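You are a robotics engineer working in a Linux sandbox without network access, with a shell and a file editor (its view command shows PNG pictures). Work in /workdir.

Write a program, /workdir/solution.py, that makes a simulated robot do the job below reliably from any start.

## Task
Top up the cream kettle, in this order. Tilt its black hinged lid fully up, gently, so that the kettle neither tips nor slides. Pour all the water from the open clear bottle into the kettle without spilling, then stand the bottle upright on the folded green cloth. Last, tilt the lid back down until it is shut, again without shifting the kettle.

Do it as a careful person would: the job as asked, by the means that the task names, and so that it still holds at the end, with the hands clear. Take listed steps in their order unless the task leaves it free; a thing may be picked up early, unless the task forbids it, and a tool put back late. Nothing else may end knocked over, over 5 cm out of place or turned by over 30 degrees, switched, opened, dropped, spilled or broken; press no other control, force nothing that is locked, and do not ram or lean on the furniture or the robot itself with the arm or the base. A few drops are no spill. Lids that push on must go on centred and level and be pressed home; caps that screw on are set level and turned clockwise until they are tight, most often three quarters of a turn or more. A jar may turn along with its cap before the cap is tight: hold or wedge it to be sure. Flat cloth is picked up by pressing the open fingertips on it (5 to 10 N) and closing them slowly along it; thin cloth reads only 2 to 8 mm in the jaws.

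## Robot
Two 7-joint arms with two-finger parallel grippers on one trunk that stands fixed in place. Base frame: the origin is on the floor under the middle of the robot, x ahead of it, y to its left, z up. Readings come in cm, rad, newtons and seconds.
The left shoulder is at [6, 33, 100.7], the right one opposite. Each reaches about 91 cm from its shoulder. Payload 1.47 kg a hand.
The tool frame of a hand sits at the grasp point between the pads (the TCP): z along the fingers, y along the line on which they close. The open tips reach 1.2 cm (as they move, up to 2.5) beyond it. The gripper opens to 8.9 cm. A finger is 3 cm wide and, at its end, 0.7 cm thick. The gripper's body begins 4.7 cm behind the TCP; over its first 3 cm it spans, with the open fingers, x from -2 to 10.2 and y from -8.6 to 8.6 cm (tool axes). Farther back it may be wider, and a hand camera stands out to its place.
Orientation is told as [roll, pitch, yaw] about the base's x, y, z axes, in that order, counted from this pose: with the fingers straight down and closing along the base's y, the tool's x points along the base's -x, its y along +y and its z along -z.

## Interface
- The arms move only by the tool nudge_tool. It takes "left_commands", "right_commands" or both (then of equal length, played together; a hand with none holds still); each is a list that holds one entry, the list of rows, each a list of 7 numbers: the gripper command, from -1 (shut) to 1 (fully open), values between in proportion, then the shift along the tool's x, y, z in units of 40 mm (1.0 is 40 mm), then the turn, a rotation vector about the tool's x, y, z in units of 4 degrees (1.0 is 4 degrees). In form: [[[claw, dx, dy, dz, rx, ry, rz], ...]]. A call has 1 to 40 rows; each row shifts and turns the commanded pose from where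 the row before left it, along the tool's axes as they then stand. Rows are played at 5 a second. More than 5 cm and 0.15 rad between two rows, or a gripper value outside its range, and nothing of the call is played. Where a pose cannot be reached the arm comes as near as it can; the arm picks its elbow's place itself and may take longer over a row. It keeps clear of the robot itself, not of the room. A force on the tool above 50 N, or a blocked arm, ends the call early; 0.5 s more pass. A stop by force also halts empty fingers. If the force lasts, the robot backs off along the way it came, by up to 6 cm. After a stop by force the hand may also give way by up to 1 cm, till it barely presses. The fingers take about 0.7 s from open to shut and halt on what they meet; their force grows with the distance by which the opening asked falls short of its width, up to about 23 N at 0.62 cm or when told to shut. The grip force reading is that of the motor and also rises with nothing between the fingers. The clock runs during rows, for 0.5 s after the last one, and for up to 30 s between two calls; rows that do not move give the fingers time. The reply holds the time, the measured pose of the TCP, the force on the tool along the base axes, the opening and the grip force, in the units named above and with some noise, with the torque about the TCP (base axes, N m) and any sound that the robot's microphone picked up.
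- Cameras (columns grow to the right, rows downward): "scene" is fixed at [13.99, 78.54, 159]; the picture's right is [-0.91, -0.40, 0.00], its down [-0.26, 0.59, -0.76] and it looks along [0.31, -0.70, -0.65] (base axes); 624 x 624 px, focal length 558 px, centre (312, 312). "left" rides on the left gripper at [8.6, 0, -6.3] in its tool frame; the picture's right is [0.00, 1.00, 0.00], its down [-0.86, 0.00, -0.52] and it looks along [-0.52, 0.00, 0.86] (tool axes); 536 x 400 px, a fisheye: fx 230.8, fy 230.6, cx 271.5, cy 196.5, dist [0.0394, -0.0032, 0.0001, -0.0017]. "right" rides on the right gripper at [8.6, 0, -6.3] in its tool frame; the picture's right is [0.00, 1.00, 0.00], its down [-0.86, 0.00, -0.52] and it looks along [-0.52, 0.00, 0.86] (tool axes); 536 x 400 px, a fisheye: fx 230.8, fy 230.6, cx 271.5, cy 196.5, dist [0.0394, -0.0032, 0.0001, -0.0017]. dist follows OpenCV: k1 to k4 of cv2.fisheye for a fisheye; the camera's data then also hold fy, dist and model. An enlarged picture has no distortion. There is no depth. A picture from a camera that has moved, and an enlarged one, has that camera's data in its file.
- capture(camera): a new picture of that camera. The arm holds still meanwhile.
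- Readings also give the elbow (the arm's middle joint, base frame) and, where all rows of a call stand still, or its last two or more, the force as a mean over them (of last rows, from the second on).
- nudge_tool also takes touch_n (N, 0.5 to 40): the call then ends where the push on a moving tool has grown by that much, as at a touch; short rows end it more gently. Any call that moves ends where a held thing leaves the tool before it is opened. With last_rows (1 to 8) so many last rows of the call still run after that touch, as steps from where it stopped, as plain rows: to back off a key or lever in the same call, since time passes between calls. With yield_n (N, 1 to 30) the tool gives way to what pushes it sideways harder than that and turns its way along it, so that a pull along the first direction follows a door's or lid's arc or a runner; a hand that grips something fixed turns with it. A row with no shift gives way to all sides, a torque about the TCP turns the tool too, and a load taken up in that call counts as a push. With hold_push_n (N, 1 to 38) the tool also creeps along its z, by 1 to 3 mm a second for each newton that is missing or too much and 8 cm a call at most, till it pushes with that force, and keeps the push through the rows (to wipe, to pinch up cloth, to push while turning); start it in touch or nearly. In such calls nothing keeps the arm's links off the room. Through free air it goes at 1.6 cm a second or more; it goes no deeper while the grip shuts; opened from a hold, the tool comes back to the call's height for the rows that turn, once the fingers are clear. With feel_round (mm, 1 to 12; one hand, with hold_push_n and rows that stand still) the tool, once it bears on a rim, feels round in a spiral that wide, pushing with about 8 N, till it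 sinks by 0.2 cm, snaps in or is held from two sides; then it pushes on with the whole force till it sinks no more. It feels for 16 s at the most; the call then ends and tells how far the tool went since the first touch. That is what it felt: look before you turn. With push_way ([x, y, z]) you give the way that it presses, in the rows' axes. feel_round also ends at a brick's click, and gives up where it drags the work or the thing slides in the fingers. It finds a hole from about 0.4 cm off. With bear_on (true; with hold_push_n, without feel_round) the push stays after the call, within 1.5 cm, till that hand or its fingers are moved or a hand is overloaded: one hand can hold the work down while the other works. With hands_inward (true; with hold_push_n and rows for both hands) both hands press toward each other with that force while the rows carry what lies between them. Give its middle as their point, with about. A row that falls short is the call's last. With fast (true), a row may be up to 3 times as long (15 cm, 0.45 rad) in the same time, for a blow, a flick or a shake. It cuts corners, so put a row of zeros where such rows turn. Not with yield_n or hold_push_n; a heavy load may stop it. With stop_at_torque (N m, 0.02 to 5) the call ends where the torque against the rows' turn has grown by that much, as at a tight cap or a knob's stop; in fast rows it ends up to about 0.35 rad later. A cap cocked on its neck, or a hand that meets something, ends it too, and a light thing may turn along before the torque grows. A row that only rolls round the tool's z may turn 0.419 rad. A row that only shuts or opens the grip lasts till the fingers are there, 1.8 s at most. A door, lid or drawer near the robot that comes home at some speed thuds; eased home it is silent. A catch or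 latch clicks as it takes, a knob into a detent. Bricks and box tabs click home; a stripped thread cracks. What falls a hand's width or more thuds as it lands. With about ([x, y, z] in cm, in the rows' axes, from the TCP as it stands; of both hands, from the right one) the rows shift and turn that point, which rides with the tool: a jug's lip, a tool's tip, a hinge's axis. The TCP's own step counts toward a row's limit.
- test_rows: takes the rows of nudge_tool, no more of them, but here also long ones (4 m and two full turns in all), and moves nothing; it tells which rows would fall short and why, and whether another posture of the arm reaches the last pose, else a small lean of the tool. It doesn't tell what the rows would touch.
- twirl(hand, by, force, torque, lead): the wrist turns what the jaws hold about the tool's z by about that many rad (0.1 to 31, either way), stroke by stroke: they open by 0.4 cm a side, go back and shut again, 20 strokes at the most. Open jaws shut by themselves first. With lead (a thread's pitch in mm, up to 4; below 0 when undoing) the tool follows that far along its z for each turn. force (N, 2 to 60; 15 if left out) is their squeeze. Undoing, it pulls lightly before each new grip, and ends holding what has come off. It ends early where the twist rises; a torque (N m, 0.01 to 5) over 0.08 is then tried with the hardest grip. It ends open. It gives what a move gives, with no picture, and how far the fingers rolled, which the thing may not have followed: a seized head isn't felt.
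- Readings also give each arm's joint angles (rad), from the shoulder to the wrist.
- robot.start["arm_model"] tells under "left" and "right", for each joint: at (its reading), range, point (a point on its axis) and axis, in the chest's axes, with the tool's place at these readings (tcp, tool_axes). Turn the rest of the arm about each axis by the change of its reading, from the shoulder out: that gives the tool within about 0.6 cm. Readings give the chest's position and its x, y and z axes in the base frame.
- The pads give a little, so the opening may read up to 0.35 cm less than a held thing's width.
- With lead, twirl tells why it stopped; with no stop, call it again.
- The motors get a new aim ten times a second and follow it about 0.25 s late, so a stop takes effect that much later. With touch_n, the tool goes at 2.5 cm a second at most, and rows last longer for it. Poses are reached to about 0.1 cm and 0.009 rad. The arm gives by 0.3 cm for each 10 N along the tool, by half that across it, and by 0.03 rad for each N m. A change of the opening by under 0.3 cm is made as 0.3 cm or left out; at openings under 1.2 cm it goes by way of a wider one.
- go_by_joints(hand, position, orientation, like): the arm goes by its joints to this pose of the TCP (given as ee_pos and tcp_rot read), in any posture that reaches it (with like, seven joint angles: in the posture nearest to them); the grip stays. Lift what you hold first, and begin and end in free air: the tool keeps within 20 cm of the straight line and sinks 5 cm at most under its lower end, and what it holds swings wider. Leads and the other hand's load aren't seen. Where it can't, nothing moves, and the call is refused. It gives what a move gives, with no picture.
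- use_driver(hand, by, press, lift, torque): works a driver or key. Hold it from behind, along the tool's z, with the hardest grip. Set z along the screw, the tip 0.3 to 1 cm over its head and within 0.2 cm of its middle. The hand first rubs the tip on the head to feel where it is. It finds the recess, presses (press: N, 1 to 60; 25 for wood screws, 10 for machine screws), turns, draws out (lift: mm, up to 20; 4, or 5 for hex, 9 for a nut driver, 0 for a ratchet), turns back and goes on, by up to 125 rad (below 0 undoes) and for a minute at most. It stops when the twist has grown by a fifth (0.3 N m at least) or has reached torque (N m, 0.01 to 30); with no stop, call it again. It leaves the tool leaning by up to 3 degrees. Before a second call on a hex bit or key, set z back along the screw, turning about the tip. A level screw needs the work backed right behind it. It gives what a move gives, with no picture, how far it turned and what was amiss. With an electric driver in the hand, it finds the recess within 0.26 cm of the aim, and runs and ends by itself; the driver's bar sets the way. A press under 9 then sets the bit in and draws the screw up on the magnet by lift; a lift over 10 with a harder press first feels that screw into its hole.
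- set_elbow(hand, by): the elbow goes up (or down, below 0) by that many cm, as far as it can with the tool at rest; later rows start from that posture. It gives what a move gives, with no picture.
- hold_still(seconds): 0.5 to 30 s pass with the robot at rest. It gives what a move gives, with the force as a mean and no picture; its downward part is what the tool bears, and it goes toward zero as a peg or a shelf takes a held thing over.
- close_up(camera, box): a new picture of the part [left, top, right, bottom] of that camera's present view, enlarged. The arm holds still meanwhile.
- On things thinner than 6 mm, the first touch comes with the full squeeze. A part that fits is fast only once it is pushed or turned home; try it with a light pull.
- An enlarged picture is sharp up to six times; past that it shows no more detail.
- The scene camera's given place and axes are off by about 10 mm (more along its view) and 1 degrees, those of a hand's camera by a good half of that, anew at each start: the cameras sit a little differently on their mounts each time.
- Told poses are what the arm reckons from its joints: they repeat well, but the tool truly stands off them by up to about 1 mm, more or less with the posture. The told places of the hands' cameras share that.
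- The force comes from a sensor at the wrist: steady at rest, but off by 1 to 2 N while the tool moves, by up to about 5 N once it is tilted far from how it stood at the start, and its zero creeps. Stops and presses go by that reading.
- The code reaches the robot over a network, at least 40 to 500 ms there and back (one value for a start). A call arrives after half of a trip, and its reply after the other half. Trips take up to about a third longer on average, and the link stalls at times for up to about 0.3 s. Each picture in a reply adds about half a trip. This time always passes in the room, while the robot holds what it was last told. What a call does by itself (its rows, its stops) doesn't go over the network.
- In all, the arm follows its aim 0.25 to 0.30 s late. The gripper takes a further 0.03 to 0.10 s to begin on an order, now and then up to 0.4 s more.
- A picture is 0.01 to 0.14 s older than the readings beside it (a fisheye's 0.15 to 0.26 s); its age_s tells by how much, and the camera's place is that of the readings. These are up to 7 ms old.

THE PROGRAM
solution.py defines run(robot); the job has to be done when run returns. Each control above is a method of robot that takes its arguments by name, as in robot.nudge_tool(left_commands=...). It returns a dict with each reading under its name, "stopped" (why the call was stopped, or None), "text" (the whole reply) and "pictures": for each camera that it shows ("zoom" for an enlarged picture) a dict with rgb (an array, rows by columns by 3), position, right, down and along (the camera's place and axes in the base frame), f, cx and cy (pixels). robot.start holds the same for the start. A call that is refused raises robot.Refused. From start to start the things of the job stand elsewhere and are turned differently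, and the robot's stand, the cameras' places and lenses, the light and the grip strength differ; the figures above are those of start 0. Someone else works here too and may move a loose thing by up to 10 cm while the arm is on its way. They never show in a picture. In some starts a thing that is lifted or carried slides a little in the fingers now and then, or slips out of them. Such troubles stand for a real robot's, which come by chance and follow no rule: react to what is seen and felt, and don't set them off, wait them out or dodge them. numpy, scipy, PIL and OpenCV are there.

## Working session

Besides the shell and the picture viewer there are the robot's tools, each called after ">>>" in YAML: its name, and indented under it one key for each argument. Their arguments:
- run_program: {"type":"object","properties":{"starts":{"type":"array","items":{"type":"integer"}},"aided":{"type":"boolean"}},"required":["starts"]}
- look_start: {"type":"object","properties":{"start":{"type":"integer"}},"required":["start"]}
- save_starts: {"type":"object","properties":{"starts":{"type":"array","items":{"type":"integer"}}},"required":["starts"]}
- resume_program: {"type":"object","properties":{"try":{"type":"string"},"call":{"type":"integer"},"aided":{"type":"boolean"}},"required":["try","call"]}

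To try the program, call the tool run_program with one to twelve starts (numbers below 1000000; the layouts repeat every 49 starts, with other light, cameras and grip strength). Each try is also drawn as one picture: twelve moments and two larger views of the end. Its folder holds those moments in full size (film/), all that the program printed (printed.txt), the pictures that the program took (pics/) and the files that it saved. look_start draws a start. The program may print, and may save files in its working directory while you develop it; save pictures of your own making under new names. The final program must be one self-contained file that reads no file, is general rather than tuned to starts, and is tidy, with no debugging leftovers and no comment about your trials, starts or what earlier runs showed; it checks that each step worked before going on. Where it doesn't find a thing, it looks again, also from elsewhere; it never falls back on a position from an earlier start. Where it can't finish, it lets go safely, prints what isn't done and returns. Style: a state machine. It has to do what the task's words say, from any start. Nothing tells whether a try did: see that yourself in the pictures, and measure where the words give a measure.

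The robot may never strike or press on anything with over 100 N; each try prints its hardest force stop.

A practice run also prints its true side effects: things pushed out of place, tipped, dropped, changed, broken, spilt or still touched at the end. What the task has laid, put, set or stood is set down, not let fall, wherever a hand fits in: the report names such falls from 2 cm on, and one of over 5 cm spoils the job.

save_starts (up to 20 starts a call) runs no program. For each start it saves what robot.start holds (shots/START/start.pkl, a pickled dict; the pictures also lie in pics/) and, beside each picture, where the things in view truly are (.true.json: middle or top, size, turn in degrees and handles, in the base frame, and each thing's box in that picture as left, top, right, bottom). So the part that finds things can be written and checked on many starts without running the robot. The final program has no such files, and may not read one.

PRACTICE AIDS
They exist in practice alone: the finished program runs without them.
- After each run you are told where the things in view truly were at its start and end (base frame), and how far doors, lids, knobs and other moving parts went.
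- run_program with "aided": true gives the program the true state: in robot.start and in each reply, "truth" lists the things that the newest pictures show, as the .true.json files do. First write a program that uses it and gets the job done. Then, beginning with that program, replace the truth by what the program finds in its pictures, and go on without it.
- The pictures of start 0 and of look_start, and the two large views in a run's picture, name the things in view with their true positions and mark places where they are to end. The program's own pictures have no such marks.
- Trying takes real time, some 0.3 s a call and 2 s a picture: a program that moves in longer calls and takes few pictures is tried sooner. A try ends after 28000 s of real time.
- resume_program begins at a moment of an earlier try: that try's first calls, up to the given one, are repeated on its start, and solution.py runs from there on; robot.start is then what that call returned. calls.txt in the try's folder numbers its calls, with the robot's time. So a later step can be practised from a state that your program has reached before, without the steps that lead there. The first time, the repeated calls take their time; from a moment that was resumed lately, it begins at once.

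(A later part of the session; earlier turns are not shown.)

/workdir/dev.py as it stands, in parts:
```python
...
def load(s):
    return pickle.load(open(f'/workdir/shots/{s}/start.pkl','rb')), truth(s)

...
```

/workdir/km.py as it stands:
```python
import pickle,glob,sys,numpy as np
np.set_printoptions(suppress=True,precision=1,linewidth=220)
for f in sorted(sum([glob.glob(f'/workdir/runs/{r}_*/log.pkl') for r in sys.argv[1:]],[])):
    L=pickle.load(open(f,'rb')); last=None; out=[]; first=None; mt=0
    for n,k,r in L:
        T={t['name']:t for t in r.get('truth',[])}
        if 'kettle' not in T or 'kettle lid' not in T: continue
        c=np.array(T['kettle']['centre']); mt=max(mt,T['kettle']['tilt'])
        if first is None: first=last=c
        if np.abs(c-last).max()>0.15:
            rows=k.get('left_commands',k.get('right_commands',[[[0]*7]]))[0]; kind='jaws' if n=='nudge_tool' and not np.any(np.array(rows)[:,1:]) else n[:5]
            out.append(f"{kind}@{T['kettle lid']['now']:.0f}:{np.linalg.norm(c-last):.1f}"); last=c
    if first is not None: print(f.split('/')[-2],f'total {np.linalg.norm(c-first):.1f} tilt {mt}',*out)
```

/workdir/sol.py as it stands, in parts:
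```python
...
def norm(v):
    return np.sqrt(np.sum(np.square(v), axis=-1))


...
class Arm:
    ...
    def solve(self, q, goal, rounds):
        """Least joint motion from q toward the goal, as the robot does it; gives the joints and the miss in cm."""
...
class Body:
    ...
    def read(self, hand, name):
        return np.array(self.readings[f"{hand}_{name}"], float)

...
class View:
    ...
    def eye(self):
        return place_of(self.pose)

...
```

```bash
cd /workdir && grep -n "trace(" parts/*.py | head -30; grep -E "swing|eye .*kettle|lid" runs/032_start94/trace.txt | cut -c1-170 | head -90
```

```text
parts/a_geometry.py:103:    return unit(v) * np.arctan2(norm(v), np.trace(rot, axis1=-2, axis2=-1) - 1)[..., None]
parts/g_things.py:98:    trace("fallen", ring, count, likeness)
parts/z_job.py:97:        trace("route", hand, goal, self.body.joints(hand))
parts/z_job.py:208:        trace("lid way", way)
parts/z_job.py:246:                trace("swing", np.degrees(angle), push, push @ forward, given)
parts/z_job.py:278:        trace("take way", way, grip[:3, 3])
parts/z_job.py:304:        trace("pick way", way, grip[:3, 3])
parts/z_job.py:398:        trace("stand way", way, foot)
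parts/z_job.py:432:        trace("down", body.held_bottle()[:3, 3] - place_of(frame))
    eye 1 everything K[-0.14 -0.24 -0.05] yaw0.1 lid-0.0/-0.0 B[-0.04 -0.28  0.03] C[-0.1 -0.1 -0.1]
47 s: tilt the lid up
    lid way {spin:-2.95 lean:0.39 slip:0. score:1. hand:right} 
    eye 2 kettle K[-0.22 -0.15 -0.07] yaw0.1 lid-0.0/-0.0
    eye 3 kettle K[-0.2  -0.14 -0.07] yaw0.2 lid-0.0/-0.0
    eye 4 kettle K[-0.2  -0.09 -0.05] yaw0.2 lid-0.0/-0.0
    swing -0. [ 0.84 -1.34  2.44] 2.62 [ 0.08 -0.01  0.11] lid -0.0 [59.2, -31.3, 85.8] -108.0 0
    swing -0. [ 1.83 -0.64  0.64] 0.61 [ 0.1  -0.02  0.12] lid -0.0 [59.2, -31.4, 85.8] -108.0 0
    swing 4.96 [ 2.05 -0.36 -1.14] -1.17 [ 0.13 -0.02  0.1 ] lid 4.5 [59.2, -31.4, 85.8] -108.0 0
    swing 9.93 [-0.12  1.02 -0.8 ] -1.14 [ 0.13 -0.01  0.09] lid 10.0 [59.2, -31.4, 85.8] -108.0 0
    swing 14.89 [ 0.9   0.   -1.75] -1.64 [ 0.14 -0.01  0.06] lid 14.8 [59.2, -31.4, 85.8] -108.0 0
    swing 19.85 [ 0.54  0.39 -0.4 ] -0.65 [ 0.15 -0.    0.06] lid 19.6 [59.2, -31.4, 85.8] -108.0 0
    swing 24.82 [-0.13  1.48 -0.84] -1.54 [0.15 0.02 0.05] lid 24.5 [59.2, -31.4, 85.8] -108.0 0
    swing 29.78 [0.3  0.38 0.03] -0.32 [0.15 0.02 0.05] lid 29.4 [59.2, -31.4, 85.8] -108.0 0
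    swing 34.75 [-1.47  0.18 -1.59] -0.74 [0.13 0.02 0.02] lid 34.5 [59.2, -31.4, 85.8] -109.0 0
    swing 39.71 [-0.53  0.77 -0.61] -0.8 [0.12 0.03 0.02] lid 39.2 [59.2, -31.3, 85.8] -108.0 0
    swing 44.67 [-0.8   0.57  0.19] -0.17 [0.11 0.04 0.02] lid 44.4 [59.2, -31.3, 85.8] -108.0 0
    swing 49.64 [-0.77  0.77 -0.81] -0.76 [0.1  0.05 0.01] lid 49.0 [59.2, -31.4, 85.8] -109.0 0
    swing 54.6 [-1.33  0.57 -0.39] -0.23 [0.08 0.06 0.  ] lid 54.0 [59.2, -31.3, 85.8] -109.0 0
    swing 59.57 [-0.4   1.27 -0.17] -1.09 [ 0.08  0.08 -0.  ] lid 59.2 [59.2, -31.4, 85.8] -109.0 0
    swing 64.53 [-0.96  0.76  0.57] -0.34 [0.06 0.09 0.01] lid 64.0 [59.1, -31.4, 85.8] -109.0 0
    swing 69.49 [-1.53  1.36 -0.09] -0.81 [0.04 0.11 0.01] lid 68.7 [59.1, -31.4, 85.8] -109.0 0
    swing 74.46 [-0.9   1.85  0.05] -1.47 [0.03 0.13 0.01] lid 73.6 [59.1, -31.4, 85.8] -109.0 0
    swing 79.42 [-2.47  2.03 -1.09] -1. [-0.01  0.16 -0.01] lid 78.2 [59.1, -31.4, 85.8] -109.0 0
    swing 79.42 [-2.57  1.93 -0.39] -0.96 [-0.04  0.19 -0.01] lid 78.3 [59.1, -31.4, 85.8] -109.0 0
    swing 79.42 [-1.78 -0.18 -0.19] 0.75 [-0.07  0.19 -0.02] lid 78.0 [59.1, -31.4, 85.8] -109.0 0
    swing 80.8 [-1.37  0.85 -0.17] -0.35 [-0.09  0.2  -0.02] lid 79.3 [59.0, -31.4, 85.8] -109.0 0
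    swing 81.7 [-1.47  1.47 -0.26] -0.87 [-0.11  0.22 -0.02] lid 80.0 [59.0, -31.4, 85.8] -109.0 0
    swing 82.4 [-3.66  1.57 -0.16] -0.31 [-0.16  0.24 -0.02] lid 80.4 [59.0, -31.4, 85.8] -109.0 0
    swing 82.4 [-0.76  1.47 -0.36] -1.08 [-0.17  0.26 -0.03] lid 80.9 [59.0, -31.4, 85.8] -109.0 0
    swing 83.1 [-2.36 -0.72  0.45] 1.32 [-0.2   0.25 -0.02] lid 81.3 [58.9, -31.4, 85.8] -109.0 0
    swing 83.1 [-1.06  0.18  0.35] 0.09 [-0.22  0.26 -0.02] lid 81.4 [58.9, -31.4, 85.8] -109.0 0
    swing 83.8 [-0.65  0.3  -0.13] -0.05 [-0.23  0.26 -0.02] lid 81.9 [58.9, -31.4, 85.8] -110.0 0
    eye 5 everything K[-0.03 -0.15 -0.12] yaw-0.3 lid79.9/81.8 B[-0.03 -0.32 -0.01] C[-0.1 -0.1 -0.1]
    eye 14 kettle K[ 0.19 -0.07 -0.12] yaw-0.4 lid80.4/81.8
    eye 16 kettle K[-0.03 -0.1  -0.07] yaw-0.3 lid80.0/81.8
    eye 18 kettle K[-0.01 -0.07 -0.07] yaw-0.3 lid79.8/81.8
    eye 25 everything K[-0.04 -0.18 -0.12] yaw-0.3 lid79.9/81.8 B[ 0.04 -0.44  0.02] C[-0.1 -0.1 -0.1]
304 s: tilt the lid shut
    lid way {spin:3.34 lean:0.4 slip:0. score:1. hand:right} 
    eye 26 kettle K[-0.13  0.27 -0.06] yaw-0.2 lid79.4/81.8
    eye 27 kettle K[-0.07  0.38 -0.05] yaw-0.2 lid79.2/81.8
    eye 28 kettle K[-0.08  0.3  -0.04] yaw-0.2 lid79.6/81.8
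    swing 79.56 [-0.22 -1.3   2.97] -0.92 [ 0.06 -0.03  0.19] lid 81.5 [58.8, -31.4, 85.8] -110.0 0
    swing 79.56 [-0.12 -1.2   2.67] -0.83 [ 0.05 -0.05  0.22] lid 81.5 [58.8, -31.4, 85.8] -110.0 0
    swing 79.56 [-1.22  0.1   0.57] -0.24 [ 0.04 -0.05  0.23] lid 81.5 [58.8, -31.4, 85.8] -110.0 0
    swing 74.75 [ 1.15 -0.18 -1.09] 0.17 [ 0.05 -0.05  0.22] lid 76.7 [58.7, -31.4, 85.8] -110.0 0
    swing 69.94 [-0.18 -1.26 -0.85] -1.21 [ 0.05 -0.07  0.21] lid 72.0 [58.7, -31.4, 85.8] -110.0 0
    swing 65.13 [-1.11  0.05  0.5 ] -0.38 [ 0.03 -0.07  0.21] lid 67.2 [58.7, -31.4, 85.8] -110.0 0
    swing 60.32 [ 0.36 -0.73 -0.93] -0.36 [ 0.04 -0.08  0.2 ] lid 62.5 [58.7, -31.4, 85.8] -110.0 0
    swing 55.51 [ 1.63 -1.03 -0.76] -0.19 [ 0.06 -0.09  0.19] lid 57.8 [58.7, -31.4, 85.8] -110.0 0
    swing 50.69 [-0.3  -0.72 -1.28] -0.25 [ 0.06 -0.1   0.17] lid 52.7 [58.7, -31.5, 85.8] -110.0 0
    swing 45.88 [ 0.06 -1.12 -0.49] -0.7 [ 0.06 -0.12  0.16] lid 48.1 [58.7, -31.5, 85.8] -110.0 0
    swing 41.07 [ 0.73 -0.83  0.21] -0.56 [ 0.07 -0.13  0.17] lid 43.8 [58.6, -31.5, 85.8] -110.0 0
    swing 36.26 [ 0.5  -0.62  0.51] -0.64 [ 0.08 -0.14  0.17] lid 39.3 [58.6, -31.5, 85.8] -110.0 0
    swing 31.45 [ 1.86 -0.61 -0.18] 0.16 [ 0.1  -0.15  0.17] lid 34.2 [58.6, -31.5, 85.8] -110.0 0
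    swing 26.64 [ 2.23 -0.31 -0.25] 0.5 [ 0.13 -0.15  0.17] lid 29.3 [58.6, -31.5, 85.8] -111.0 0
    swing 21.82 [ 0.79 -1.4  -0.23] -0.49 [ 0.14 -0.17  0.16] lid 24.3 [58.6, -31.5, 85.8] -111.0 0
    swing 17.01 [-0.04 -0.39  0.81] -0.89 [ 0.14 -0.18  0.18] lid 19.9 [58.6, -31.5, 85.8] -110.0 0
    swing 12.2 [ 2.13 -0.77 -0.74] 0.64 [ 0.17 -0.19  0.17] lid 15.3 [58.7, -31.5, 85.8] -110.0 0
    swing 7.39 [ 1.3  -0.86 -0.19] 0.02 [ 0.19 -0.2   0.16] lid 10.5 [58.7, -31.5, 85.8] -110.0 0
    swing 2.58 [ 0.37 -1.34  0.37] -0.74 [ 0.2  -0.22  0.17] lid 5.7 [58.7, -31.5, 85.8] -110.0 0
    swing 1.2 [-0.03 -1.06 -0.5 ] 0.15 [ 0.2  -0.23  0.16] lid 4.1 [58.7, -31.5, 85.8] -110.0 0
    swing 0.3 [ 3.76 -0.88 -0.59] 0.71 [ 0.25 -0.25  0.15] lid 3.8 [58.7, -31.5, 85.8] -110.0 0
    swing 0.3 [ 0.66 -1.57  0.01] -0.4 [ 0.26 -0.27  0.15] lid 3.6 [58.7, -31.5, 85.8] -110.0 0
    swing -0.4 [ 0.36 -0.38 -0.48] 0.39 [ 0.26 -0.27  0.15] lid 2.7 [58.7, -31.5, 85.8] -111.0 0
    swing -1.1 [ 3.46 -1.19 -0.27] 0.28 [ 0.31 -0.29  0.14] lid 2.3 [58.7, -31.5, 85.8] -111.0 0
    swing -1.1 [-0.15 -0.4   0.43] -0.53 [ 0.31 -0.3   0.15] lid 2.1 [58.8, -31.5, 85.8] -111.0 0
    swing -1.8 [ 3.56 -0.6  -1.06] 1.2 [ 0.36 -0.3   0.13] lid 1.5 [58.8, -31.5, 85.8] -110.0 0
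    swing -1.8 [ 0.56 -1.6  -0.86] 0.47 [ 0.37 -0.33  0.12] lid 1.3 [58.8, -31.5, 85.8] -110.0 0
    eye 29 everything K[-0.14 -0.26 -0.05] yaw0.0 lid-0.0/-0.0 B[ 0.06 -0.45  0.02] C[-0.1 -0.1 -0.1]
```

```bash
cd /workdir && grep -h "\[truth\]" runs/0{24,26,28,30,32}_*/trace.txt 2>/dev/null | cut -c1-150 | grep -v "water bottle" | head; echo ---; grep -H "\[truth\]" runs/0{24,26,28,30,32}_*/trace.txt 2>/dev/null | grep "water bottle" | cut -c1-170 | head -30; echo ---; grep -h "^  " runs/03[789]_*/printed.txt runs/040_*/printed.txt | sort | uniq -c; python km.py 024 026 028 035 036
```

```text
---
runs/028_start16/trace.txt:   [truth] 371.5 water bottle moved [70.8, 21.0, 88.8] -> [71.6, 21.0, 88.7] 0
runs/028_start18/trace.txt:   [truth] 279.9 water bottle moved [85.2, -7.9, 81.5] -> [84.2, -5.9, 79.2] 90
runs/032_start87/trace.txt:   [truth] 277.3 water bottle moved [50.9, 21.4, 88.8] -> [51.4, 21.9, 88.7] 0
---
      3   not everything was found
      1   the bottle or the kettle has shifted too far for this way of pouring
     15   the kettle is not to be seen
      1   the lid's knob is out of reach
024_start1 total 0.1 tilt 2
024_start2 total 0.2 tilt 0 nudge@81:0.2 nudge@0:0.2
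024_start21 total 0.1 tilt 2
024_start22 total 0.1 tilt 0
024_start3 total 0.1 tilt 0
024_start4 total 0.1 tilt 0
024_start40 total 0.0 tilt 0
024_start6 total 0.0 tilt 0
026_start10 total 0.1 tilt 0
026_start11 total 0.2 tilt 0 nudge@4:0.2
026_start12 total 0.3 tilt 0 jaws@82:0.2
026_start13 total 0.1 tilt 0
026_start14 total 0.0 tilt 2
026_start5 total 0.2 tilt 0 nudge@38:0.2
026_start7 total 0.1 tilt 0
026_start8 total 0.0 tilt 0
028_start15 total 0.1 tilt 0
028_start16 total 0.0 tilt 0
028_start17 total 0.1 tilt 0
028_start18 total 0.1 tilt 0
028_start19 total 0.4 tilt 0 nudge@25:0.2 nudge@52:0.2
028_start20 total 0.4 tilt 0 jaws@0:0.2 nudge@38:0.2
028_start23 total 0.1 tilt 2
028_start24 total 0.0 tilt 2
028_start25 total 0.0 tilt 0
028_start26 total 0.0 tilt 0
028_start27 total 0.1 tilt 0
028_start29 total 0.0 tilt 0
035_start100 total 0.1 tilt 0
035_start101 total 0.2 tilt 0 nudge@24:0.2
035_start102 total 0.1 tilt 0
035_start103 total 0.3 tilt 0 nudge@10:0.2 nudge@36:0.2
035_start104 total 0.0 tilt 0
035_start141 total 0.1 tilt 0
036_start101 total 0.1 tilt 0
036_start102 total 0.1 tilt 0
036_start141 total 0.1 tilt 0
```

```bash
cd /workdir && cat > kz.py <<'EOF'
import pickle,sys,numpy as np
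from scipy.spatial.transform import Rotation
np.set_printoptions(suppress=True,precision=2,linewidth=220)
L=pickle.load(open(sys.argv[1]+'/log.pkl','rb'))
hand=sys.argv[2]; t0,t1=map(float,sys.argv[3:5])
for n,k,r in L:
    if 'time_s' not in r or not t0<=r['time_s']<=t1 or n in('capture','close_up','test_rows'): continue
    T={t['name']:t for t in r.get('truth',[])}
    rows=k.get(hand+'_commands',[[]])[0]
    print(f"{r['time_s']:6.1f} {n[:5]} {len(rows):2d}",np.array(r[hand+'_ee_pos']),np.array(r[hand+'_tcp_rot']),'F',np.array(r[hand+'_contact_force']),'M',np.array(r[hand+'_moment']),'mean',r.get(hand+'_mean force'),r[hand+'_opening'],T.get('kettle',{}).get('centre'))
EOF
python kz.py runs/032_start94 right 50 150 | cut -c1-200
```

```text
  65.2 nudge  2 [ 30.25 -52.58 127.92] [-0.53  1.14 -2.83] F [-4.3  0.4 -0.3] M [ 0.01 -0.24 -0.48] mean [-4.23, 0.51, -0.38] 4.99 [59.3, -31.4, 85.8]
  66.6 go_by  0 [ 34.14 -50.11 128.41] [-0.89  0.81  3.  ] F [-4.1  0.5 -0.5] M [ 0.03 -0.29 -0.45] mean None 4.99 [59.3, -31.4, 85.8]
  67.9 go_by  0 [ 38.27 -47.94 127.58] [-1.    0.45  2.76] F [-3.8  0.5 -0.5] M [ 0.02 -0.29 -0.42] mean None 4.99 [59.3, -31.4, 85.8]
  69.1 go_by  0 [ 42.64 -46.08 125.87] [-1.02  0.06  2.57] F [-3.9  0.3 -0.1] M [-0.01 -0.31 -0.41] mean None 4.99 [59.3, -31.4, 85.8]
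  70.3 go_by  0 [ 46.68 -44.45 123.28] [-0.96 -0.32  2.38] F [-3.6  0.5 -0.3] M [ 0.   -0.3  -0.41] mean None 4.99 [59.3, -31.4, 85.8]
  71.6 go_by  0 [ 50.44 -43.06 120.14] [-0.8 -0.7  2.1] F [-4.4  0.6 -0.1] M [-0.04 -0.34 -0.53] mean None 4.99 [59.3, -31.4, 85.8]
  72.8 go_by  0 [ 53.67 -41.89 116.76] [-0.37 -1.01  1.59] F [-4.2  0.2  0. ] M [ 0.   -0.3  -0.49] mean None 4.99 [59.3, -31.4, 85.8]
  74.9 hold_  0 [ 53.66 -41.89 116.77] [-0.37 -1.01  1.59] F [-4.1  0.1 -0.2] M [ 0.02 -0.3  -0.48] mean [-4.23, 0.22, -0.1] 4.99 [59.3, -31.4, 85.8]
  76.5 go_by  0 [ 55.17 -39.44 119.76] [-0.22 -0.58  1.48] F [-2.6  0.6 -0.1] M [-0.06 -0.3  -0.22] mean None 4.99 [59.3, -31.4, 85.8]
  77.9 go_by  0 [ 52.99 -30.34 119.92] [ 0.02 -0.18  1.45] F [-0.7 -0.3  0.1] M [ 0.03 -0.1  -0.02] mean None 4.99 [59.3, -31.4, 85.8]
  79.3 go_by  0 [ 57.15 -27.67 114.78] [0.06 0.19 1.45] F [ 1.1  0.  -0.2] M [-0.01  0.15 -0.02] mean None 4.99 [59.3, -31.4, 85.8]
  81.1 go_by  0 [ 59.72 -25.27 112.73] [-0.    0.39  1.44] F [ 1.3  0.1 -0.5] M [-0.03  0.18 -0.08] mean None 4.99 [59.3, -31.4, 85.8]
  83.2 hold_  0 [ 59.73 -25.27 112.71] [0.   0.39 1.44] F [ 1.3  0.  -0.1] M [ 0.    0.18 -0.08] mean [1.43, 0.09, -0.31] 4.99 [59.3, -31.4, 85.8]
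  88.8 nudge 18 [ 60.88 -24.97 105.37] [0.   0.39 1.44] F [ 1.5 -0.1 -0.5] M [ 0.    0.21 -0.09] mean None 4.99 [59.3, -31.4, 85.8]
  92.0 nudge 10 [ 60.63 -26.32 102.22] [-0.01  0.39  1.44] F [ 1.3 -0.1 -0.2] M [ 0.01  0.18 -0.07] mean None 4.99 [59.3, -31.4, 85.8]
  94.7 nudge  8 [ 60.5  -27.25  99.97] [-0.01  0.39  1.45] F [ 1.5 -0.1 -0.1] M [ 0.    0.21 -0.09] mean None 4.99 [59.3, -31.4, 85.8]
  96.7 hold_  0 [ 60.5  -27.23  99.96] [-0.01  0.39  1.45] F [ 1.7  0.1 -0.3] M [-0.03  0.23 -0.09] mean [1.56, -0.01, -0.21] 4.99 [59.3, -31.4, 85.8]
 100.0 nudge 11 [ 60.57 -27.2   99.98] [-0.01  0.39  1.45] F [4.6 0.5 1. ] M [-0.01  0.26 -0.06] mean [3.26, 0.31, 0.63] 2.37 [59.2, -31.3, 85.8]
 101.4 nudge  4 [ 60.58 -27.2   99.98] [-0.    0.4   1.45] F [ 0.6 -0.7  2.2] M [-0.01  0.03  0.11] mean None 2.37 [59.2, -31.3, 85.8]
 102.8 nudge  4 [ 60.55 -27.22  99.98] [-0.    0.4   1.44] F [1.6 0.  0.4] M [-0.04  0.17  0.08] mean None 2.37 [59.2, -31.4, 85.8]
 104.2 nudge  4 [ 60.42 -27.57 100.54] [-0.02  0.31  1.44] F [ 1.8  0.2 -1.3] M [ 0.07  0.27 -0.03] mean None 2.37 [59.2, -31.4, 85.8]
 105.6 nudge  4 [ 60.3  -28.01 101.22] [-0.04  0.22  1.43] F [-0.4  1.5 -0.9] M [ 0.06  0.17 -0.06] mean None 2.37 [59.2, -31.4, 85.8]
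 107.0 nudge  4 [ 60.18 -28.47 101.75] [-0.05  0.14  1.42] F [ 0.6  0.4 -1.8] M [ 0.08  0.09 -0.06] mean None 2.37 [59.2, -31.4, 85.8]
 108.4 nudge  4 [ 60.05 -28.98 102.25] [-0.06  0.05  1.42] F [ 0.2  0.7 -0.4] M [0.07 0.16 0.  ] mean None 2.37 [59.2, -31.4, 85.8]
 109.8 nudge  4 [ 59.86 -29.52 102.7 ] [-0.08 -0.03  1.43] F [-0.5  1.7 -0.8] M [0.08 0.05 0.01] mean None 2.37 [59.2, -31.4, 85.8]
 111.2 nudge  4 [ 59.69 -30.08 103.08] [-0.1  -0.12  1.43] F [-0.1  0.5  0.1] M [0.06 0.09 0.02] mean None 2.37 [59.2, -31.4, 85.8]
 112.7 nudge  4 [ 59.46 -30.7  103.45] [-0.11 -0.2   1.43] F [-1.9  0.2 -1.5] M [ 0.02 -0.16  0.14] mean None 2.37 [59.2, -31.4, 85.8]
 114.0 nudge  4 [ 59.27 -31.3  103.73] [-0.13 -0.28  1.43] F [-1.   0.7 -0.5] M [ 0.03 -0.05 -0.03] mean None 2.37 [59.2, -31.3, 85.8]
 115.4 nudge  4 [ 59.01 -31.99 103.98] [-0.15 -0.37  1.44] F [-1.3  0.4  0.3] M [-0.02 -0.22 -0.1 ] mean None 2.37 [59.2, -31.3, 85.8]
 116.8 nudge  4 [ 58.76 -32.62 104.14] [-0.16 -0.45  1.44] F [-1.3  0.5 -0.7] M [ 0.   -0.23 -0.23] mean None 2.37 [59.2, -31.4, 85.8]
 118.2 nudge  4 [ 58.52 -33.28 104.27] [-0.18 -0.53  1.45] F [-1.9  0.2 -0.3] M [-0.05 -0.23 -0.18] mean None 2.37 [59.2, -31.3, 85.8]
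 119.9 nudge  4 [ 58.26 -34.04 104.3 ] [-0.21 -0.62  1.46] F [-1.   0.8 -0.1] M [-0.02 -0.32 -0.25] mean None 2.37 [59.2, -31.4, 85.8]
 121.3 nudge  4 [ 58.01 -34.75 104.3 ] [-0.23 -0.71  1.48] F [-1.6  0.2  0.6] M [ 0.03 -0.37 -0.24] mean None 2.37 [59.1, -31.4, 85.8]
 122.7 nudge  4 [ 57.74 -35.41 104.21] [-0.26 -0.79  1.5 ] F [-2.2  0.7 -0.1] M [-0.04 -0.42 -0.43] mean None 2.37 [59.1, -31.4, 85.8]
 124.1 nudge  4 [ 57.5  -36.06 104.1 ] [-0.3  -0.88  1.53] F [-1.6  1.1  0. ] M [ 0.01 -0.42 -0.59] mean None 2.37 [59.1, -31.4, 85.8]
 125.5 nudge  4 [ 57.26 -36.7  103.88] [-0.34 -0.96  1.56] F [-3.2  1.2 -1.2] M [-0.08 -0.53 -0.51] mean None 2.37 [59.1, -31.4, 85.8]
 126.9 nudge  4 [ 57.25 -36.72 103.88] [-0.34 -0.96  1.56] F [-3.3  1.1 -0.5] M [-0.11 -0.5  -0.5 ] mean None 2.37 [59.1, -31.4, 85.8]
 128.3 nudge  4 [ 57.26 -36.68 103.89] [-0.34 -0.95  1.56] F [-2.5 -1.  -0.3] M [-0.17 -0.46 -0.52] mean None 2.37 [59.1, -31.4, 85.8]
 129.7 nudge  4 [ 57.15 -36.86 103.82] [-0.35 -0.98  1.57] F [-2.1  0.  -0.3] M [-0.07 -0.54 -0.67] mean None 2.37 [59.0, -31.4, 85.8]
 131.1 nudge  4 [ 57.04 -36.96 103.78] [-0.36 -0.99  1.57] F [-2.2  0.6 -0.4] M [ 0.01 -0.36 -0.59] mean None 2.37 [59.0, -31.4, 85.8]
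 132.4 nudge  4 [ 57.01 -37.01 103.76] [-0.36 -1.    1.58] F [-4.4  0.7 -0.3] M [-0.06 -0.48 -0.59] mean None 2.37 [59.0, -31.4, 85.8]
 133.8 nudge  4 [ 56.99 -37.05 103.77] [-0.36 -1.    1.58] F [-1.5  0.6 -0.5] M [ 0.07 -0.34 -0.73] mean None 2.37 [59.0, -31.4, 85.8]
 135.2 nudge  4 [ 56.95 -37.1  103.75] [-0.36 -1.01  1.58] F [-3.1 -1.6  0.3] M [-0.09 -0.25 -0.53] mean None 2.37 [58.9, -31.4, 85.8]
 136.6 nudge  4 [ 56.89 -37.11 103.74] [-0.37 -1.01  1.58] F [-1.8 -0.7  0.2] M [ 0.   -0.27 -0.62] mean None 2.37 [58.9, -31.4, 85.8]
 138.0 nudge  4 [ 56.82 -37.2  103.7 ] [-0.38 -1.03  1.59] F [-1.4 -0.6 -0.3] M [-0.01 -0.2  -0.74] mean None 2.37 [58.9, -31.4, 85.8]
 141.2 nudge  9 [ 56.81 -37.16 103.7 ] [-0.38 -1.03  1.59] F [-4.1  0.6  0.2] M [-0.06 -0.26 -0.52] mean [-3.64, 0.22, 0.09] 5.06 [58.9, -31.4, 85.8]
 144.2 nudge 12 [ 54.78 -42.05 106.61] [-0.38 -1.03  1.6 ] F [-4.2  0.4  0. ] M [-0.01 -0.29 -0.53] mean None 5.06 [58.9, -31.4, 85.8]
 147.0 nudge 11 [ 53.14 -41.75 117.12] [-0.38 -1.03  1.6 ] F [-4.5  0.4 -0.1] M [ 0.   -0.32 -0.57] mean None 5.06 [58.9, -31.4, 85.8]
 148.3 go_by  0 [ 49.8  -42.81 120.58] [-0.82 -0.72  2.12] F [-3.9  0.5  0.2] M [-0.03 -0.27 -0.46] mean None 5.06 [58.9, -31.4, 85.8]
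 149.5 go_by  0 [ 46.15 -44.12 123.72] [-0.98 -0.33  2.38] F [-4.   0.4  0.1] M [-0.03 -0.3  -0.46] mean None 5.06 [58.9, -31.4, 85.8]
```

```bash
cd /workdir && cat > kz2.py <<'EOF'
import pickle,sys,glob,numpy as np
from scipy.spatial.transform import Rotation
np.set_printoptions(suppress=True,precision=2,linewidth=220)
TD=np.diag([-1.,1,-1])
def free(L,hand):
    out=[]
    for n,k,r in L:
        if n not in('go_by_joints','hold_still'): continue
        if r[hand+'_opening']<4.5 or 5.5<r[hand+'_opening']<8: continue
        if n=='go_by_joints' and k['hand']!=hand: continue
        R=Rotation.from_euler('xyz',r[hand+'_tcp_rot']).as_matrix()@TD
        out.append((r['time_s'],R,np.array(r[hand+'_contact_force'])))
    return out
M={'now':lambda R,t:np.hstack([np.eye(3),R]),
   'cross':lambda R,t:np.hstack([R@np.kron(np.eye(3),R[2]),R]),
   'cross+base':lambda R,t:np.hstack([R@np.kron(np.eye(3),R[2]),R,np.eye(3)]),
   'cross+t':lambda R,t:np.hstack([R@np.kron(np.eye(3),R[2]),R,R*t/400]),
   'cross0':lambda R,t:R@np.kron(np.eye(3),R[2]-[0,0,-1]),
}
for f in sorted(glob.glob('runs/032_*/log.pkl'))+sorted(glob.glob('runs/028_*/log.pkl'))[:6]:
    L=pickle.load(open(f,'rb'))
    for hand in('left','right'):
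        S=free(L,hand); y=np.concatenate([s[2] for s in S]); res=[]
        for name,m in M.items():
            A=np.vstack([m(R,t) for t,R,_ in S]); x=np.linalg.solve(A.T@A+1e-3*np.eye(A.shape[1]),A.T@y)
            res.append(f"{name} {np.std(A@x-y):.2f}")
            if name=='cross': xx=x
        print(f.split('/')[1],hand,len(S),*res,xx)
EOF
python kz2.py
```

```text
032_start65 left 26 now 0.29 cross 0.25 cross+base 0.24 cross+t 0.20 cross0 0.25 [-0.11  0.86  2.32 -0.46  0.25  1.38 -2.3  -1.36  3.3   2.62  1.78  3.36]
032_start65 right 71 now 0.48 cross 0.40 cross+base 0.34 cross+t 0.39 cross0 0.49 [ 2.39 -0.37  0.47  0.38  2.62 -0.13 -0.62  0.12  2.56  0.19 -0.26  1.7 ]
032_start87 left 39 now 0.59 cross 0.32 cross+base 0.28 cross+t 0.32 cross0 0.32 [ 0.51  1.7  -0.32 -1.48  0.34 -1.96 -0.22 -0.98 -0.03  0.01 -1.99 -0.15]
032_start87 right 49 now 0.52 cross 0.38 cross+base 0.31 cross+t 0.38 cross0 0.40 [ 0.69 -0.34 -2.87  1.77 -0.83 -1.03 -0.39  0.33 -2.38 -2.85 -1.35 -1.73]
032_start88 left 39 now 0.52 cross 0.53 cross+base 0.42 cross+t 0.52 cross0 0.55 [ 0.02 -0.63  2.18  3.12  2.37 -2.77 -1.44 -3.32  0.02  2.01 -3.79 -0.05]
032_start88 right 46 now 0.41 cross 0.31 cross+base 0.28 cross+t 0.30 cross0 0.34 [ 0.17 -1.17 -1.41  1.59 -1.21  1.07  0.9   0.26 -2.27 -1.38  0.22 -2.58]
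032_start89 left 47 now 0.43 cross 0.34 cross+base 0.28 cross+t 0.33 cross0 0.38 [ 0.66  0.07 -1.16 -0.79  0.26  0.2  -0.99 -0.67  0.26 -1.37 -0.02  0.72]
032_start89 right 48 now 0.59 cross 0.64 cross+base 0.45 cross+t 0.59 cross0 0.65 [ 2.03 -1.8  -2.69  1.95 -1.56  0.01 -1.54 -0.41  4.98 -3.23 -1.22  5.32]
032_start90 left 41 now 0.43 cross 0.44 cross+base 0.35 cross+t 0.43 cross0 0.45 [ 3.73  2.35 -2.95 -1.65  0.67  1.3   1.51  1.36  0.4  -4.13  1.64 -0.3 ]
032_start90 right 58 now 0.73 cross 0.58 cross+base 0.47 cross+t 0.58 cross0 0.60 [ 0.95  2.34 -1.04 -1.22 -0.65  2.43  0.27  1.1  -1.47 -1.53  2.71 -1.65]
032_start91 left 39 now 0.20 cross 0.19 cross+base 0.19 cross+t 0.18 cross0 0.20 [-0.14  0.07 -0.02  0.03  0.06 -0.07 -0.7  -0.18  0.69 -0.1  -0.09  0.85]
032_start91 right 49 now 0.31 cross 0.30 cross+base 0.29 cross+t 0.26 cross0 0.32 [ 0.97 -1.08 -0.75  0.91  0.34  0.11  0.18  0.48  0.43 -0.53 -0.27  0.13]
032_start92 left 43 now 0.24 cross 0.23 cross+base 0.20 cross+t 0.22 cross0 0.25 [ 0.45  0.58  0.34  0.39  0.79 -0.02 -0.13  0.09 -0.09  0.05 -0.45 -0.19]
032_start92 right 23 now 0.22 cross 0.22 cross+base 0.21 cross+t 0.21 cross0 0.22 [-0.79 -0.08 -0.1   0.26 -0.8  -0.62 -0.7   0.17  0.11  0.12 -0.64  0.81]
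032_start93 left 40 now 0.15 cross 0.14 cross+base 0.14 cross+t 0.14 cross0 0.15 [-0.78 -0.14  1.11  0.06  0.15 -0.02 -0.33 -0.35  0.25  1.3  -0.19  0.29]
032_start93 right 67 now 0.36 cross 0.28 cross+base 0.26 cross+t 0.27 cross0 0.28 [-0.37 -0.22  0.09 -0.12 -1.26  0.63 -0.1   0.44 -1.94  0.11  0.47 -1.95]
032_start94 left 40 now 0.28 cross 0.21 cross+base 0.21 cross+t 0.20 cross0 0.21 [ 0.46 -1.17 -0.38  0.86  0.49 -0.55 -0.58  0.38  1.34 -0.41 -0.68  1.55]
032_start94 right 62 now 1.06 cross 0.40 cross+base 0.39 cross+t 0.37 cross0 0.42 [-0.76  3.87 -0.61 -3.92 -1.27 -0.62 -0.05  0.31 -2.92 -0.57 -0.19 -2.83]
032_start95 left 39 now 1.10 cross 0.91 cross+base 0.59 cross+t 0.90 cross0 0.93 [-3.26  2.11  2.97 -3.78 -6.14 -2.95 -4.45 -1.94  4.07  3.95 -2.11  5.01]
032_start95 right 63 now 0.21 cross 0.19 cross+base 0.17 cross+t 0.18 cross0 0.19 [ 0.17  0.04 -0.19  0.24  0.01 -0.18 -0.19  0.35 -0.75 -0.16 -0.05 -0.87]
032_start96 left 26 now 0.29 cross 0.29 cross+base 0.27 cross+t 0.28 cross0 0.30 [-1.78 -0.07  1.37  1.09 -0.2  -0.87 -0.92 -0.38 -0.2   1.85 -1.47  0.66]
032_start96 right 85 now 0.30 cross 0.30 cross+base 0.27 cross+t 0.30 cross0 0.31 [ 0.86 -0.11 -0.01  0.18  0.61  0.43 -0.61  0.42  1.15 -0.14  0.31  0.88]
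032_start97 left 39 now 0.19 cross 0.17 cross+base 0.17 cross+t 0.16 cross0 0.17 [-0.88 -0.32  1.01 -0.23  0.03  0.05 -0.43  0.24 -0.21  1.14  0.05 -0.35]
032_start97 right 62 now 0.62 cross 0.39 cross+base 0.38 cross+t 0.37 cross0 0.47 [-1.13  1.13 -2.01 -1.36 -1.46  0.22 -0.19  0.81 -1.01 -1.4   0.31 -0.46]
028_start15 left 65 now 0.25 cross 0.19 cross+base 0.19 cross+t 0.18 cross0 0.19 [-0.49 -0.14  1.44 -0.14 -0.23  0.2   0.3   0.04 -0.37  1.35  0.36 -0.57]
028_start15 right 65 now 0.39 cross 0.30 cross+base 0.29 cross+t 0.30 cross0 0.34 [-0.04  0.37  0.07  0.43  0.   -0.68 -0.13 -0.02  0.88  0.19 -0.6   1.29]
028_start16 left 26 now 0.45 cross 0.31 cross+base 0.27 cross+t 0.28 cross0 0.32 [ 1.07  2.84 -0.63  0.12  1.39 -3.64 -0.1   0.49  0.41 -0.71 -4.25  0.62]
028_start16 right 95 now 0.56 cross 0.45 cross+base 0.44 cross+t 0.41 cross0 0.46 [ 0.12  0.95 -0.77 -1.34  0.23 -0.12 -0.25  0.35 -0.12 -0.73  0.02  0.21]
028_start17 left 41 now 0.17 cross 0.17 cross+base 0.16 cross+t 0.16 cross0 0.17 [ 0.36  0.19 -0.25  0.07  0.5   0.16  0.08 -0.11  0.06 -0.36  0.05 -0.09]
028_start17 right 55 now 0.19 cross 0.21 cross+base 0.17 cross+t 0.19 cross0 0.21 [-0.11  0.43  0.34 -0.59  0.79  0.39  0.07 -0.13  0.89  0.34  0.38  1.01]
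028_start18 left 120 now 0.39 cross 0.39 cross+base 0.31 cross+t 0.37 cross0 0.41 [ 0.59  1.43 -1.91 -1.25  0.14 -1.04  2.09  1.51  0.36 -1.6  -0.43 -0.34]
028_start18 right 120 now 0.37 cross 0.41 cross+base 0.30 cross+t 0.37 cross0 0.42 [ 1.84 -2.75 -1.06  2.01  0.49  0.82  0.25 -0.4   0.52 -1.17  0.17  0.02]
028_start19 left 41 now 0.29 cross 0.28 cross+base 0.26 cross+t 0.28 cross0 0.29 [-1.06  0.25  0.48 -0.97 -0.58  0.29 -0.45  0.58 -0.02  0.75  0.5   0.37]
028_start19 right 60 now 0.34 cross 0.24 cross+base 0.23 cross+t 0.23 cross0 0.25 [ 0.17  0.11 -0.3  -0.51 -0.01 -0.58  0.1  -0.27  1.96 -0.25 -0.52  1.72]
028_start20 left 41 now 0.43 cross 0.51 cross+base 0.34 cross+t 0.50 cross0 0.51 [ 1.07  1.02 -1.36 -0.44  0.17  0.63  0.31  1.62  1.49 -1.4   0.78  1.54]
028_start20 right 57 now 0.35 cross 0.32 cross+base 0.32 cross+t 0.31 cross0 0.33 [ 0.73  0.53  0.24 -0.27  0.73 -0.05 -0.57  0.35  0.6   0.04  0.14  0.46]
```

```bash
cd /workdir && python - <<'EOF'
import re
s=open('kz2.py').read()
a=s.index("M={"); b=s.index("for f in")
s=s[:a]+'''rv=lambda R:Rotation.from_matrix(R@TD).as_rotvec()
M={'cross':lambda R,t:np.kron(np.eye(3),np.append(R[:,2],1)),
   'z+t':lambda R,t:np.kron(np.eye(3),np.append(R[:,2],[1,t/400])),
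   'z+b':lambda R,t:np.hstack([np.kron(np.eye(3),np.append(R[:,2],1)),R[:,:2]]),
   'allR':lambda R,t:np.kron(np.eye(3),np.append(R.ravel(),1)),
   'g':lambda R,t:np.kron(np.eye(3),np.append(R[2],1)),
}
'''+s[b:]
open('kz3.py','w').write(s)
EOF
python kz3.py
```

```text
032_start65 left 26 cross 0.21 z+t 0.17 z+b 0.21 allR 0.19 g 0.29 [ 1.13  1.25  0.52  0.42 -0.74  0.47 -0.15  0.05  3.07 -0.02  0.82  0.47]
032_start65 right 71 cross 0.21 z+t 0.20 z+b 0.21 allR 0.20 g 0.42 [-0.24  1.15  0.64  0.52 -0.38  1.53  0.14  0.3   2.79  0.71  0.42  0.43]
032_start87 left 39 cross 0.16 z+t 0.16 z+b 0.16 allR 0.13 g 0.39 [ 1.85 -1.92 -1.47 -1.43  2.05  0.16  1.76  1.7   1.68  0.31 -0.48 -0.45]
032_start87 right 49 cross 0.25 z+t 0.24 z+b 0.25 allR 0.24 g 0.31 [ 2.11 -0.15 -2.02 -2.29 -1.38 -0.44 -0.89 -0.9  -2.16 -0.56  0.76  1.31]
032_start88 left 39 cross 0.28 z+t 0.23 z+b 0.27 allR 0.25 g 0.38 [-1.42  1.01 -0.    0.08 -0.78  0.92  2.39  2.79  0.33 -1.31  1.02  1.43]
032_start88 right 46 cross 0.25 z+t 0.22 z+b 0.25 allR 0.23 g 0.29 [ 0.79  0.02 -0.18 -0.34  0.14 -1.72 -1.24 -1.11  0.13 -0.3  -0.53 -0.29]
032_start89 left 47 cross 0.23 z+t 0.22 z+b 0.23 allR 0.20 g 0.31 [ 1.07 -0.25 -1.1  -1.27  1.07  0.43  0.26  0.61  0.72  0.32 -0.22 -0.51]
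032_start89 right 48 cross 0.32 z+t 0.25 z+b 0.31 allR 0.29 g 0.51 [-0.1   0.45  2.96  3.14  1.88 -1.42 -0.14 -0.15  1.04 -1.62 -1.45 -1.47]
032_start90 left 41 cross 0.24 z+t 0.22 z+b 0.24 allR 0.21 g 0.45 [-0.77 -1.46  1.49  1.51 -0.3   1.1  -0.29 -0.08 -0.95 -0.61  0.52  0.73]
032_start90 right 58 cross 0.17 z+t 0.16 z+b 0.17 allR 0.16 g 0.43 [-0.64 -1.07 -0.04 -0.15 -0.51 -1.13 -1.83 -1.79  0.07 -1.36  0.17  0.23]
032_start91 left 39 cross 0.18 z+t 0.16 z+b 0.18 allR 0.16 g 0.19 [-0.26 -0.18 -0.09 -0.17 -0.36  0.    0.34  0.43  0.45 -0.07 -0.47 -0.59]
032_start91 right 49 cross 0.30 z+t 0.23 z+b 0.29 allR 0.27 g 0.29 [ 0.13 -0.14  0.46  0.94  0.28  0.14 -0.44 -0.55  0.35  0.36  0.15  0.41]
032_start92 left 43 cross 0.18 z+t 0.17 z+b 0.17 allR 0.16 g 0.24 [-0.16 -0.66 -0.26 -0.41 -0.07  0.47 -0.18  0.1   0.77 -0.51 -0.09 -0.3 ]
032_start92 right 23 cross 0.21 z+t 0.20 z+b 0.21 allR 0.18 g 0.21 [ 0.37  0.33 -1.02 -1.01 -0.83 -0.76  1.15  1.46 -0.07  0.1  -0.26 -0.65]
032_start93 left 40 cross 0.14 z+t 0.14 z+b 0.14 allR 0.13 g 0.14 [-0.49  0.08  0.47  0.55  0.07  0.05  0.1   0.21  0.02  0.02  0.27  0.29]
032_start93 right 67 cross 0.21 z+t 0.21 z+b 0.21 allR 0.20 g 0.27 [-0.21 -0.9   0.25  0.36 -0.66 -1.6   0.39  0.43  0.42 -0.54  1.1   1.04]
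032_start94 left 40 cross 0.19 z+t 0.17 z+b 0.18 allR 0.16 g 0.25 [ 0.75  0.6   0.3   0.1   0.83  0.38 -0.73 -1.11 -0.13  0.5   0.3   0.28]
032_start94 right 62 cross 0.22 z+t 0.21 z+b 0.22 allR 0.20 g 0.53 [ 0.32 -4.01 -2.43 -2.44  0.31 -0.02  0.57  0.55 -0.86  0.72 -0.83 -0.66]
032_start95 left 39 cross 0.22 z+t 0.17 z+b 0.21 allR 0.19 g 0.69 [ 0.67 -1.86  3.25  3.17  1.86 -3.64  2.58  2.69  1.6   0.6  -1.73 -1.86]
032_start95 right 63 cross 0.15 z+t 0.14 z+b 0.15 allR 0.14 g 0.16 [ 0.13  0.04 -0.69 -0.76 -0.15 -0.24 -0.83 -0.86  0.16 -0.16  0.28  0.49]
032_start96 left 26 cross 0.27 z+t 0.26 z+b 0.27 allR 0.24 g 0.28 [-0.13  0.65  0.38  0.64  1.78 -1.21 -1.97 -2.35  0.19 -0.39 -0.03 -0.63]
032_start96 right 85 cross 0.22 z+t 0.21 z+b 0.22 allR 0.20 g 0.23 [ 0.11 -0.23  0.41  0.43  0.06 -0.18 -0.7  -0.53  0.76  0.03  0.36  0.31]
032_start97 left 39 cross 0.13 z+t 0.13 z+b 0.13 allR 0.12 g 0.19 [-0.63 -0.14 -0.17 -0.13  0.1  -0.51  0.23  0.2   0.96  0.29 -0.58 -0.54]
032_start97 right 62 cross 0.29 z+t 0.26 z+b 0.28 allR 0.27 g 0.36 [ 0.69 -1.61 -1.87 -1.62 -0.42 -0.07  0.19  0.09  0.18  1.02 -3.42 -3.59]
028_start15 left 65 cross 0.18 z+t 0.17 z+b 0.18 allR 0.17 g 0.20 [-0.5   0.15  0.49  0.52 -0.08 -0.6  -0.62 -0.7  -0.22 -0.04  0.76  0.75]
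028_start15 right 65 cross 0.23 z+t 0.22 z+b 0.23 allR 0.21 g 0.25 [-0.52 -0.08  1.47  1.67  0.78  1.05 -1.32 -1.29 -1.06  0.26  0.02 -0.01]
028_start16 left 26 cross 0.25 z+t 0.22 z+b 0.24 allR 0.23 g 0.28 [-0.28 -0.73  2.35  3.01  2.54 -0.63 -0.72 -1.04 -0.22 -0.98 -0.25 -0.4 ]
028_start16 right 95 cross 0.31 z+t 0.20 z+b 0.31 allR 0.29 g 0.45 [-0.54 -1.3  -0.55 -0.33  0.45  0.51  0.22  0.18 -0.4   1.1  -0.08 -0.54]
028_start17 left 41 cross 0.16 z+t 0.15 z+b 0.15 allR 0.14 g 0.17 [-0.52 -0.18 -0.11  0.05 -0.06  0.02 -0.2  -0.17  0.11 -0.07 -0.09  0.01]
028_start17 right 55 cross 0.14 z+t 0.12 z+b 0.14 allR 0.12 g 0.18 [-0.24  0.07  0.01  0.14  0.12  0.39  0.3   0.62 -0.65  0.51 -0.52 -0.48]
028_start18 left 120 cross 0.27 z+t 0.19 z+b 0.27 allR 0.26 g 0.34 [ 0.74 -1.33  0.27  0.49  0.22  0.21 -0.57 -0.73 -0.95  1.06 -0.36  0.09]
028_start18 right 120 cross 0.25 z+t 0.17 z+b 0.25 allR 0.23 g 0.29 [ 0.53  0.71  0.91  1.44  0.67 -0.41 -0.27 -0.75  0.74 -0.69  1.57  1.8 ]
028_start19 left 41 cross 0.25 z+t 0.24 z+b 0.25 allR 0.23 g 0.30 [-0.34 -0.57 -0.09  0.12 -0.49 -0.35  0.52  0.67  0.12  0.45  0.01 -0.27]
028_start19 right 60 cross 0.21 z+t 0.20 z+b 0.21 allR 0.19 g 0.23 [ 0.39 -0.04 -0.53 -0.43  0.55 -0.25  2.17  2.02 -0.82 -0.63  0.87  1.01]
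028_start20 left 41 cross 0.19 z+t 0.19 z+b 0.19 allR 0.18 g 0.28 [ 1.18 -1.06  0.15 -0.02 -0.41  0.28 -1.94 -1.98 -0.22  0.   -0.48 -0.52]
028_start20 right 57 cross 0.29 z+t 0.28 z+b 0.29 allR 0.26 g 0.32 [ 0.43 -0.41  0.1  -0.11 -1.73  0.09  0.99  1.28  0.72  0.14  0.04  0.17]
```

```bash
cd /workdir && cat > kz4.py <<'EOF'
import pickle,sys,glob,numpy as np
from scipy.spatial.transform import Rotation
np.set_printoptions(suppress=True,precision=2,linewidth=220)
TD=np.diag([-1.,1,-1])
def Rof(r,h): return Rotation.from_euler('xyz',r[h+'_tcp_rot']).as_matrix()@TD
def fit(S,ridge,w=None):
    A=np.array([np.append(R[:,2],1) for R,_ in S]); y=np.array([f for _,f in S]); w=np.ones(len(S)) if w is None else w
    return np.linalg.solve(A.T*w@A+np.diag([ridge]*3+[1e-4]),A.T*w@y)
tab=[]
for f in sorted(glob.glob('runs/03[256]_*/log.pkl'))+sorted(glob.glob('runs/02[468]_*/log.pkl')):
    L=[e for e in pickle.load(open(f,'rb')) if e[0] not in('capture','close_up','test_rows')]
    for h in('left','right'):
        on=[2<r[h+'_opening']<2.8 for n,k,r in L]
        starts=[i for i in range(1,len(L)) if on[i] and not on[i-1]]
        fr=[(i,r['time_s'],Rof(r,h),np.array(r[h+'_contact_force'])) for i,(n,k,r) in enumerate(L) if n in('go_by_joints','hold_still') and k.get('hand',h)==h and (4.5<r[h+'_opening']<5.5 or r[h+'_opening']>8)]
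        A=np.array([np.append(R[:,2],[1,t/400]) for _,t,R,_ in fr]); X=np.linalg.solve(A.T@A+1e-3*np.eye(5),A.T@np.array([e[3] for e in fr]))
        for s in starts:
            e=s
            while e<len(L) and on[e]: e+=1
            if e-s<10: continue
            holds=[i for i in range(s) if L[i][0]=='hold_still'][-3:]
            if len(holds)<3 or s-holds[0]>40: continue
            S=[(Rof(L[i][2],h),np.array(L[i][2][h+'_mean force'])) for i in holds]
            Rs=[Rof(L[i][2],h) for i in range(s,e)]; true=np.array([np.append(R[:,2],[1,L[s][2]['time_s']/400])@X for R in Rs])
            T=np.vstack([np.hstack([np.eye(3),R]) for R,_ in S]); z=np.linalg.solve(T.T@T+np.diag([0.3,0.3,0.003,0.01,0.01,0.003]),T.T@np.concatenate([y for _,y in S]))
            old=np.array([np.hstack([np.eye(3),R])@z for R in Rs]); Z=np.array([np.append(R[:,2],1) for R in Rs])
            park=max(i for i in range(holds[0]) if L[i][0]=='nudge_tool'); P=[(Rof(L[park][2],h),np.array(L[park][2][h+'_contact_force']))]
            hops=[(R,y) for i,_,R,y in fr if i<s]
            preds=[old,Z@fit(S,0.01),Z@fit(S+P,0.01),Z@fit(hops[-20:],0.01),Z@fit(hops[-40:],0.01)]
            tab.append([np.linalg.norm(p-true,axis=1).max() for p in preds])
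tab=np.array(tab); print(len(tab)); print('median',np.median(tab,0)); print('p90',np.percentile(tab,90,axis=0)); print('max',tab.max(0))
EOF
python kz4.py
```

```text
91
median [0.42 0.27 0.25 0.2  0.18]
p90 [0.94 0.61 0.55 0.34 0.34]
max [3.85 0.95 0.91 0.61 0.6 ]
```

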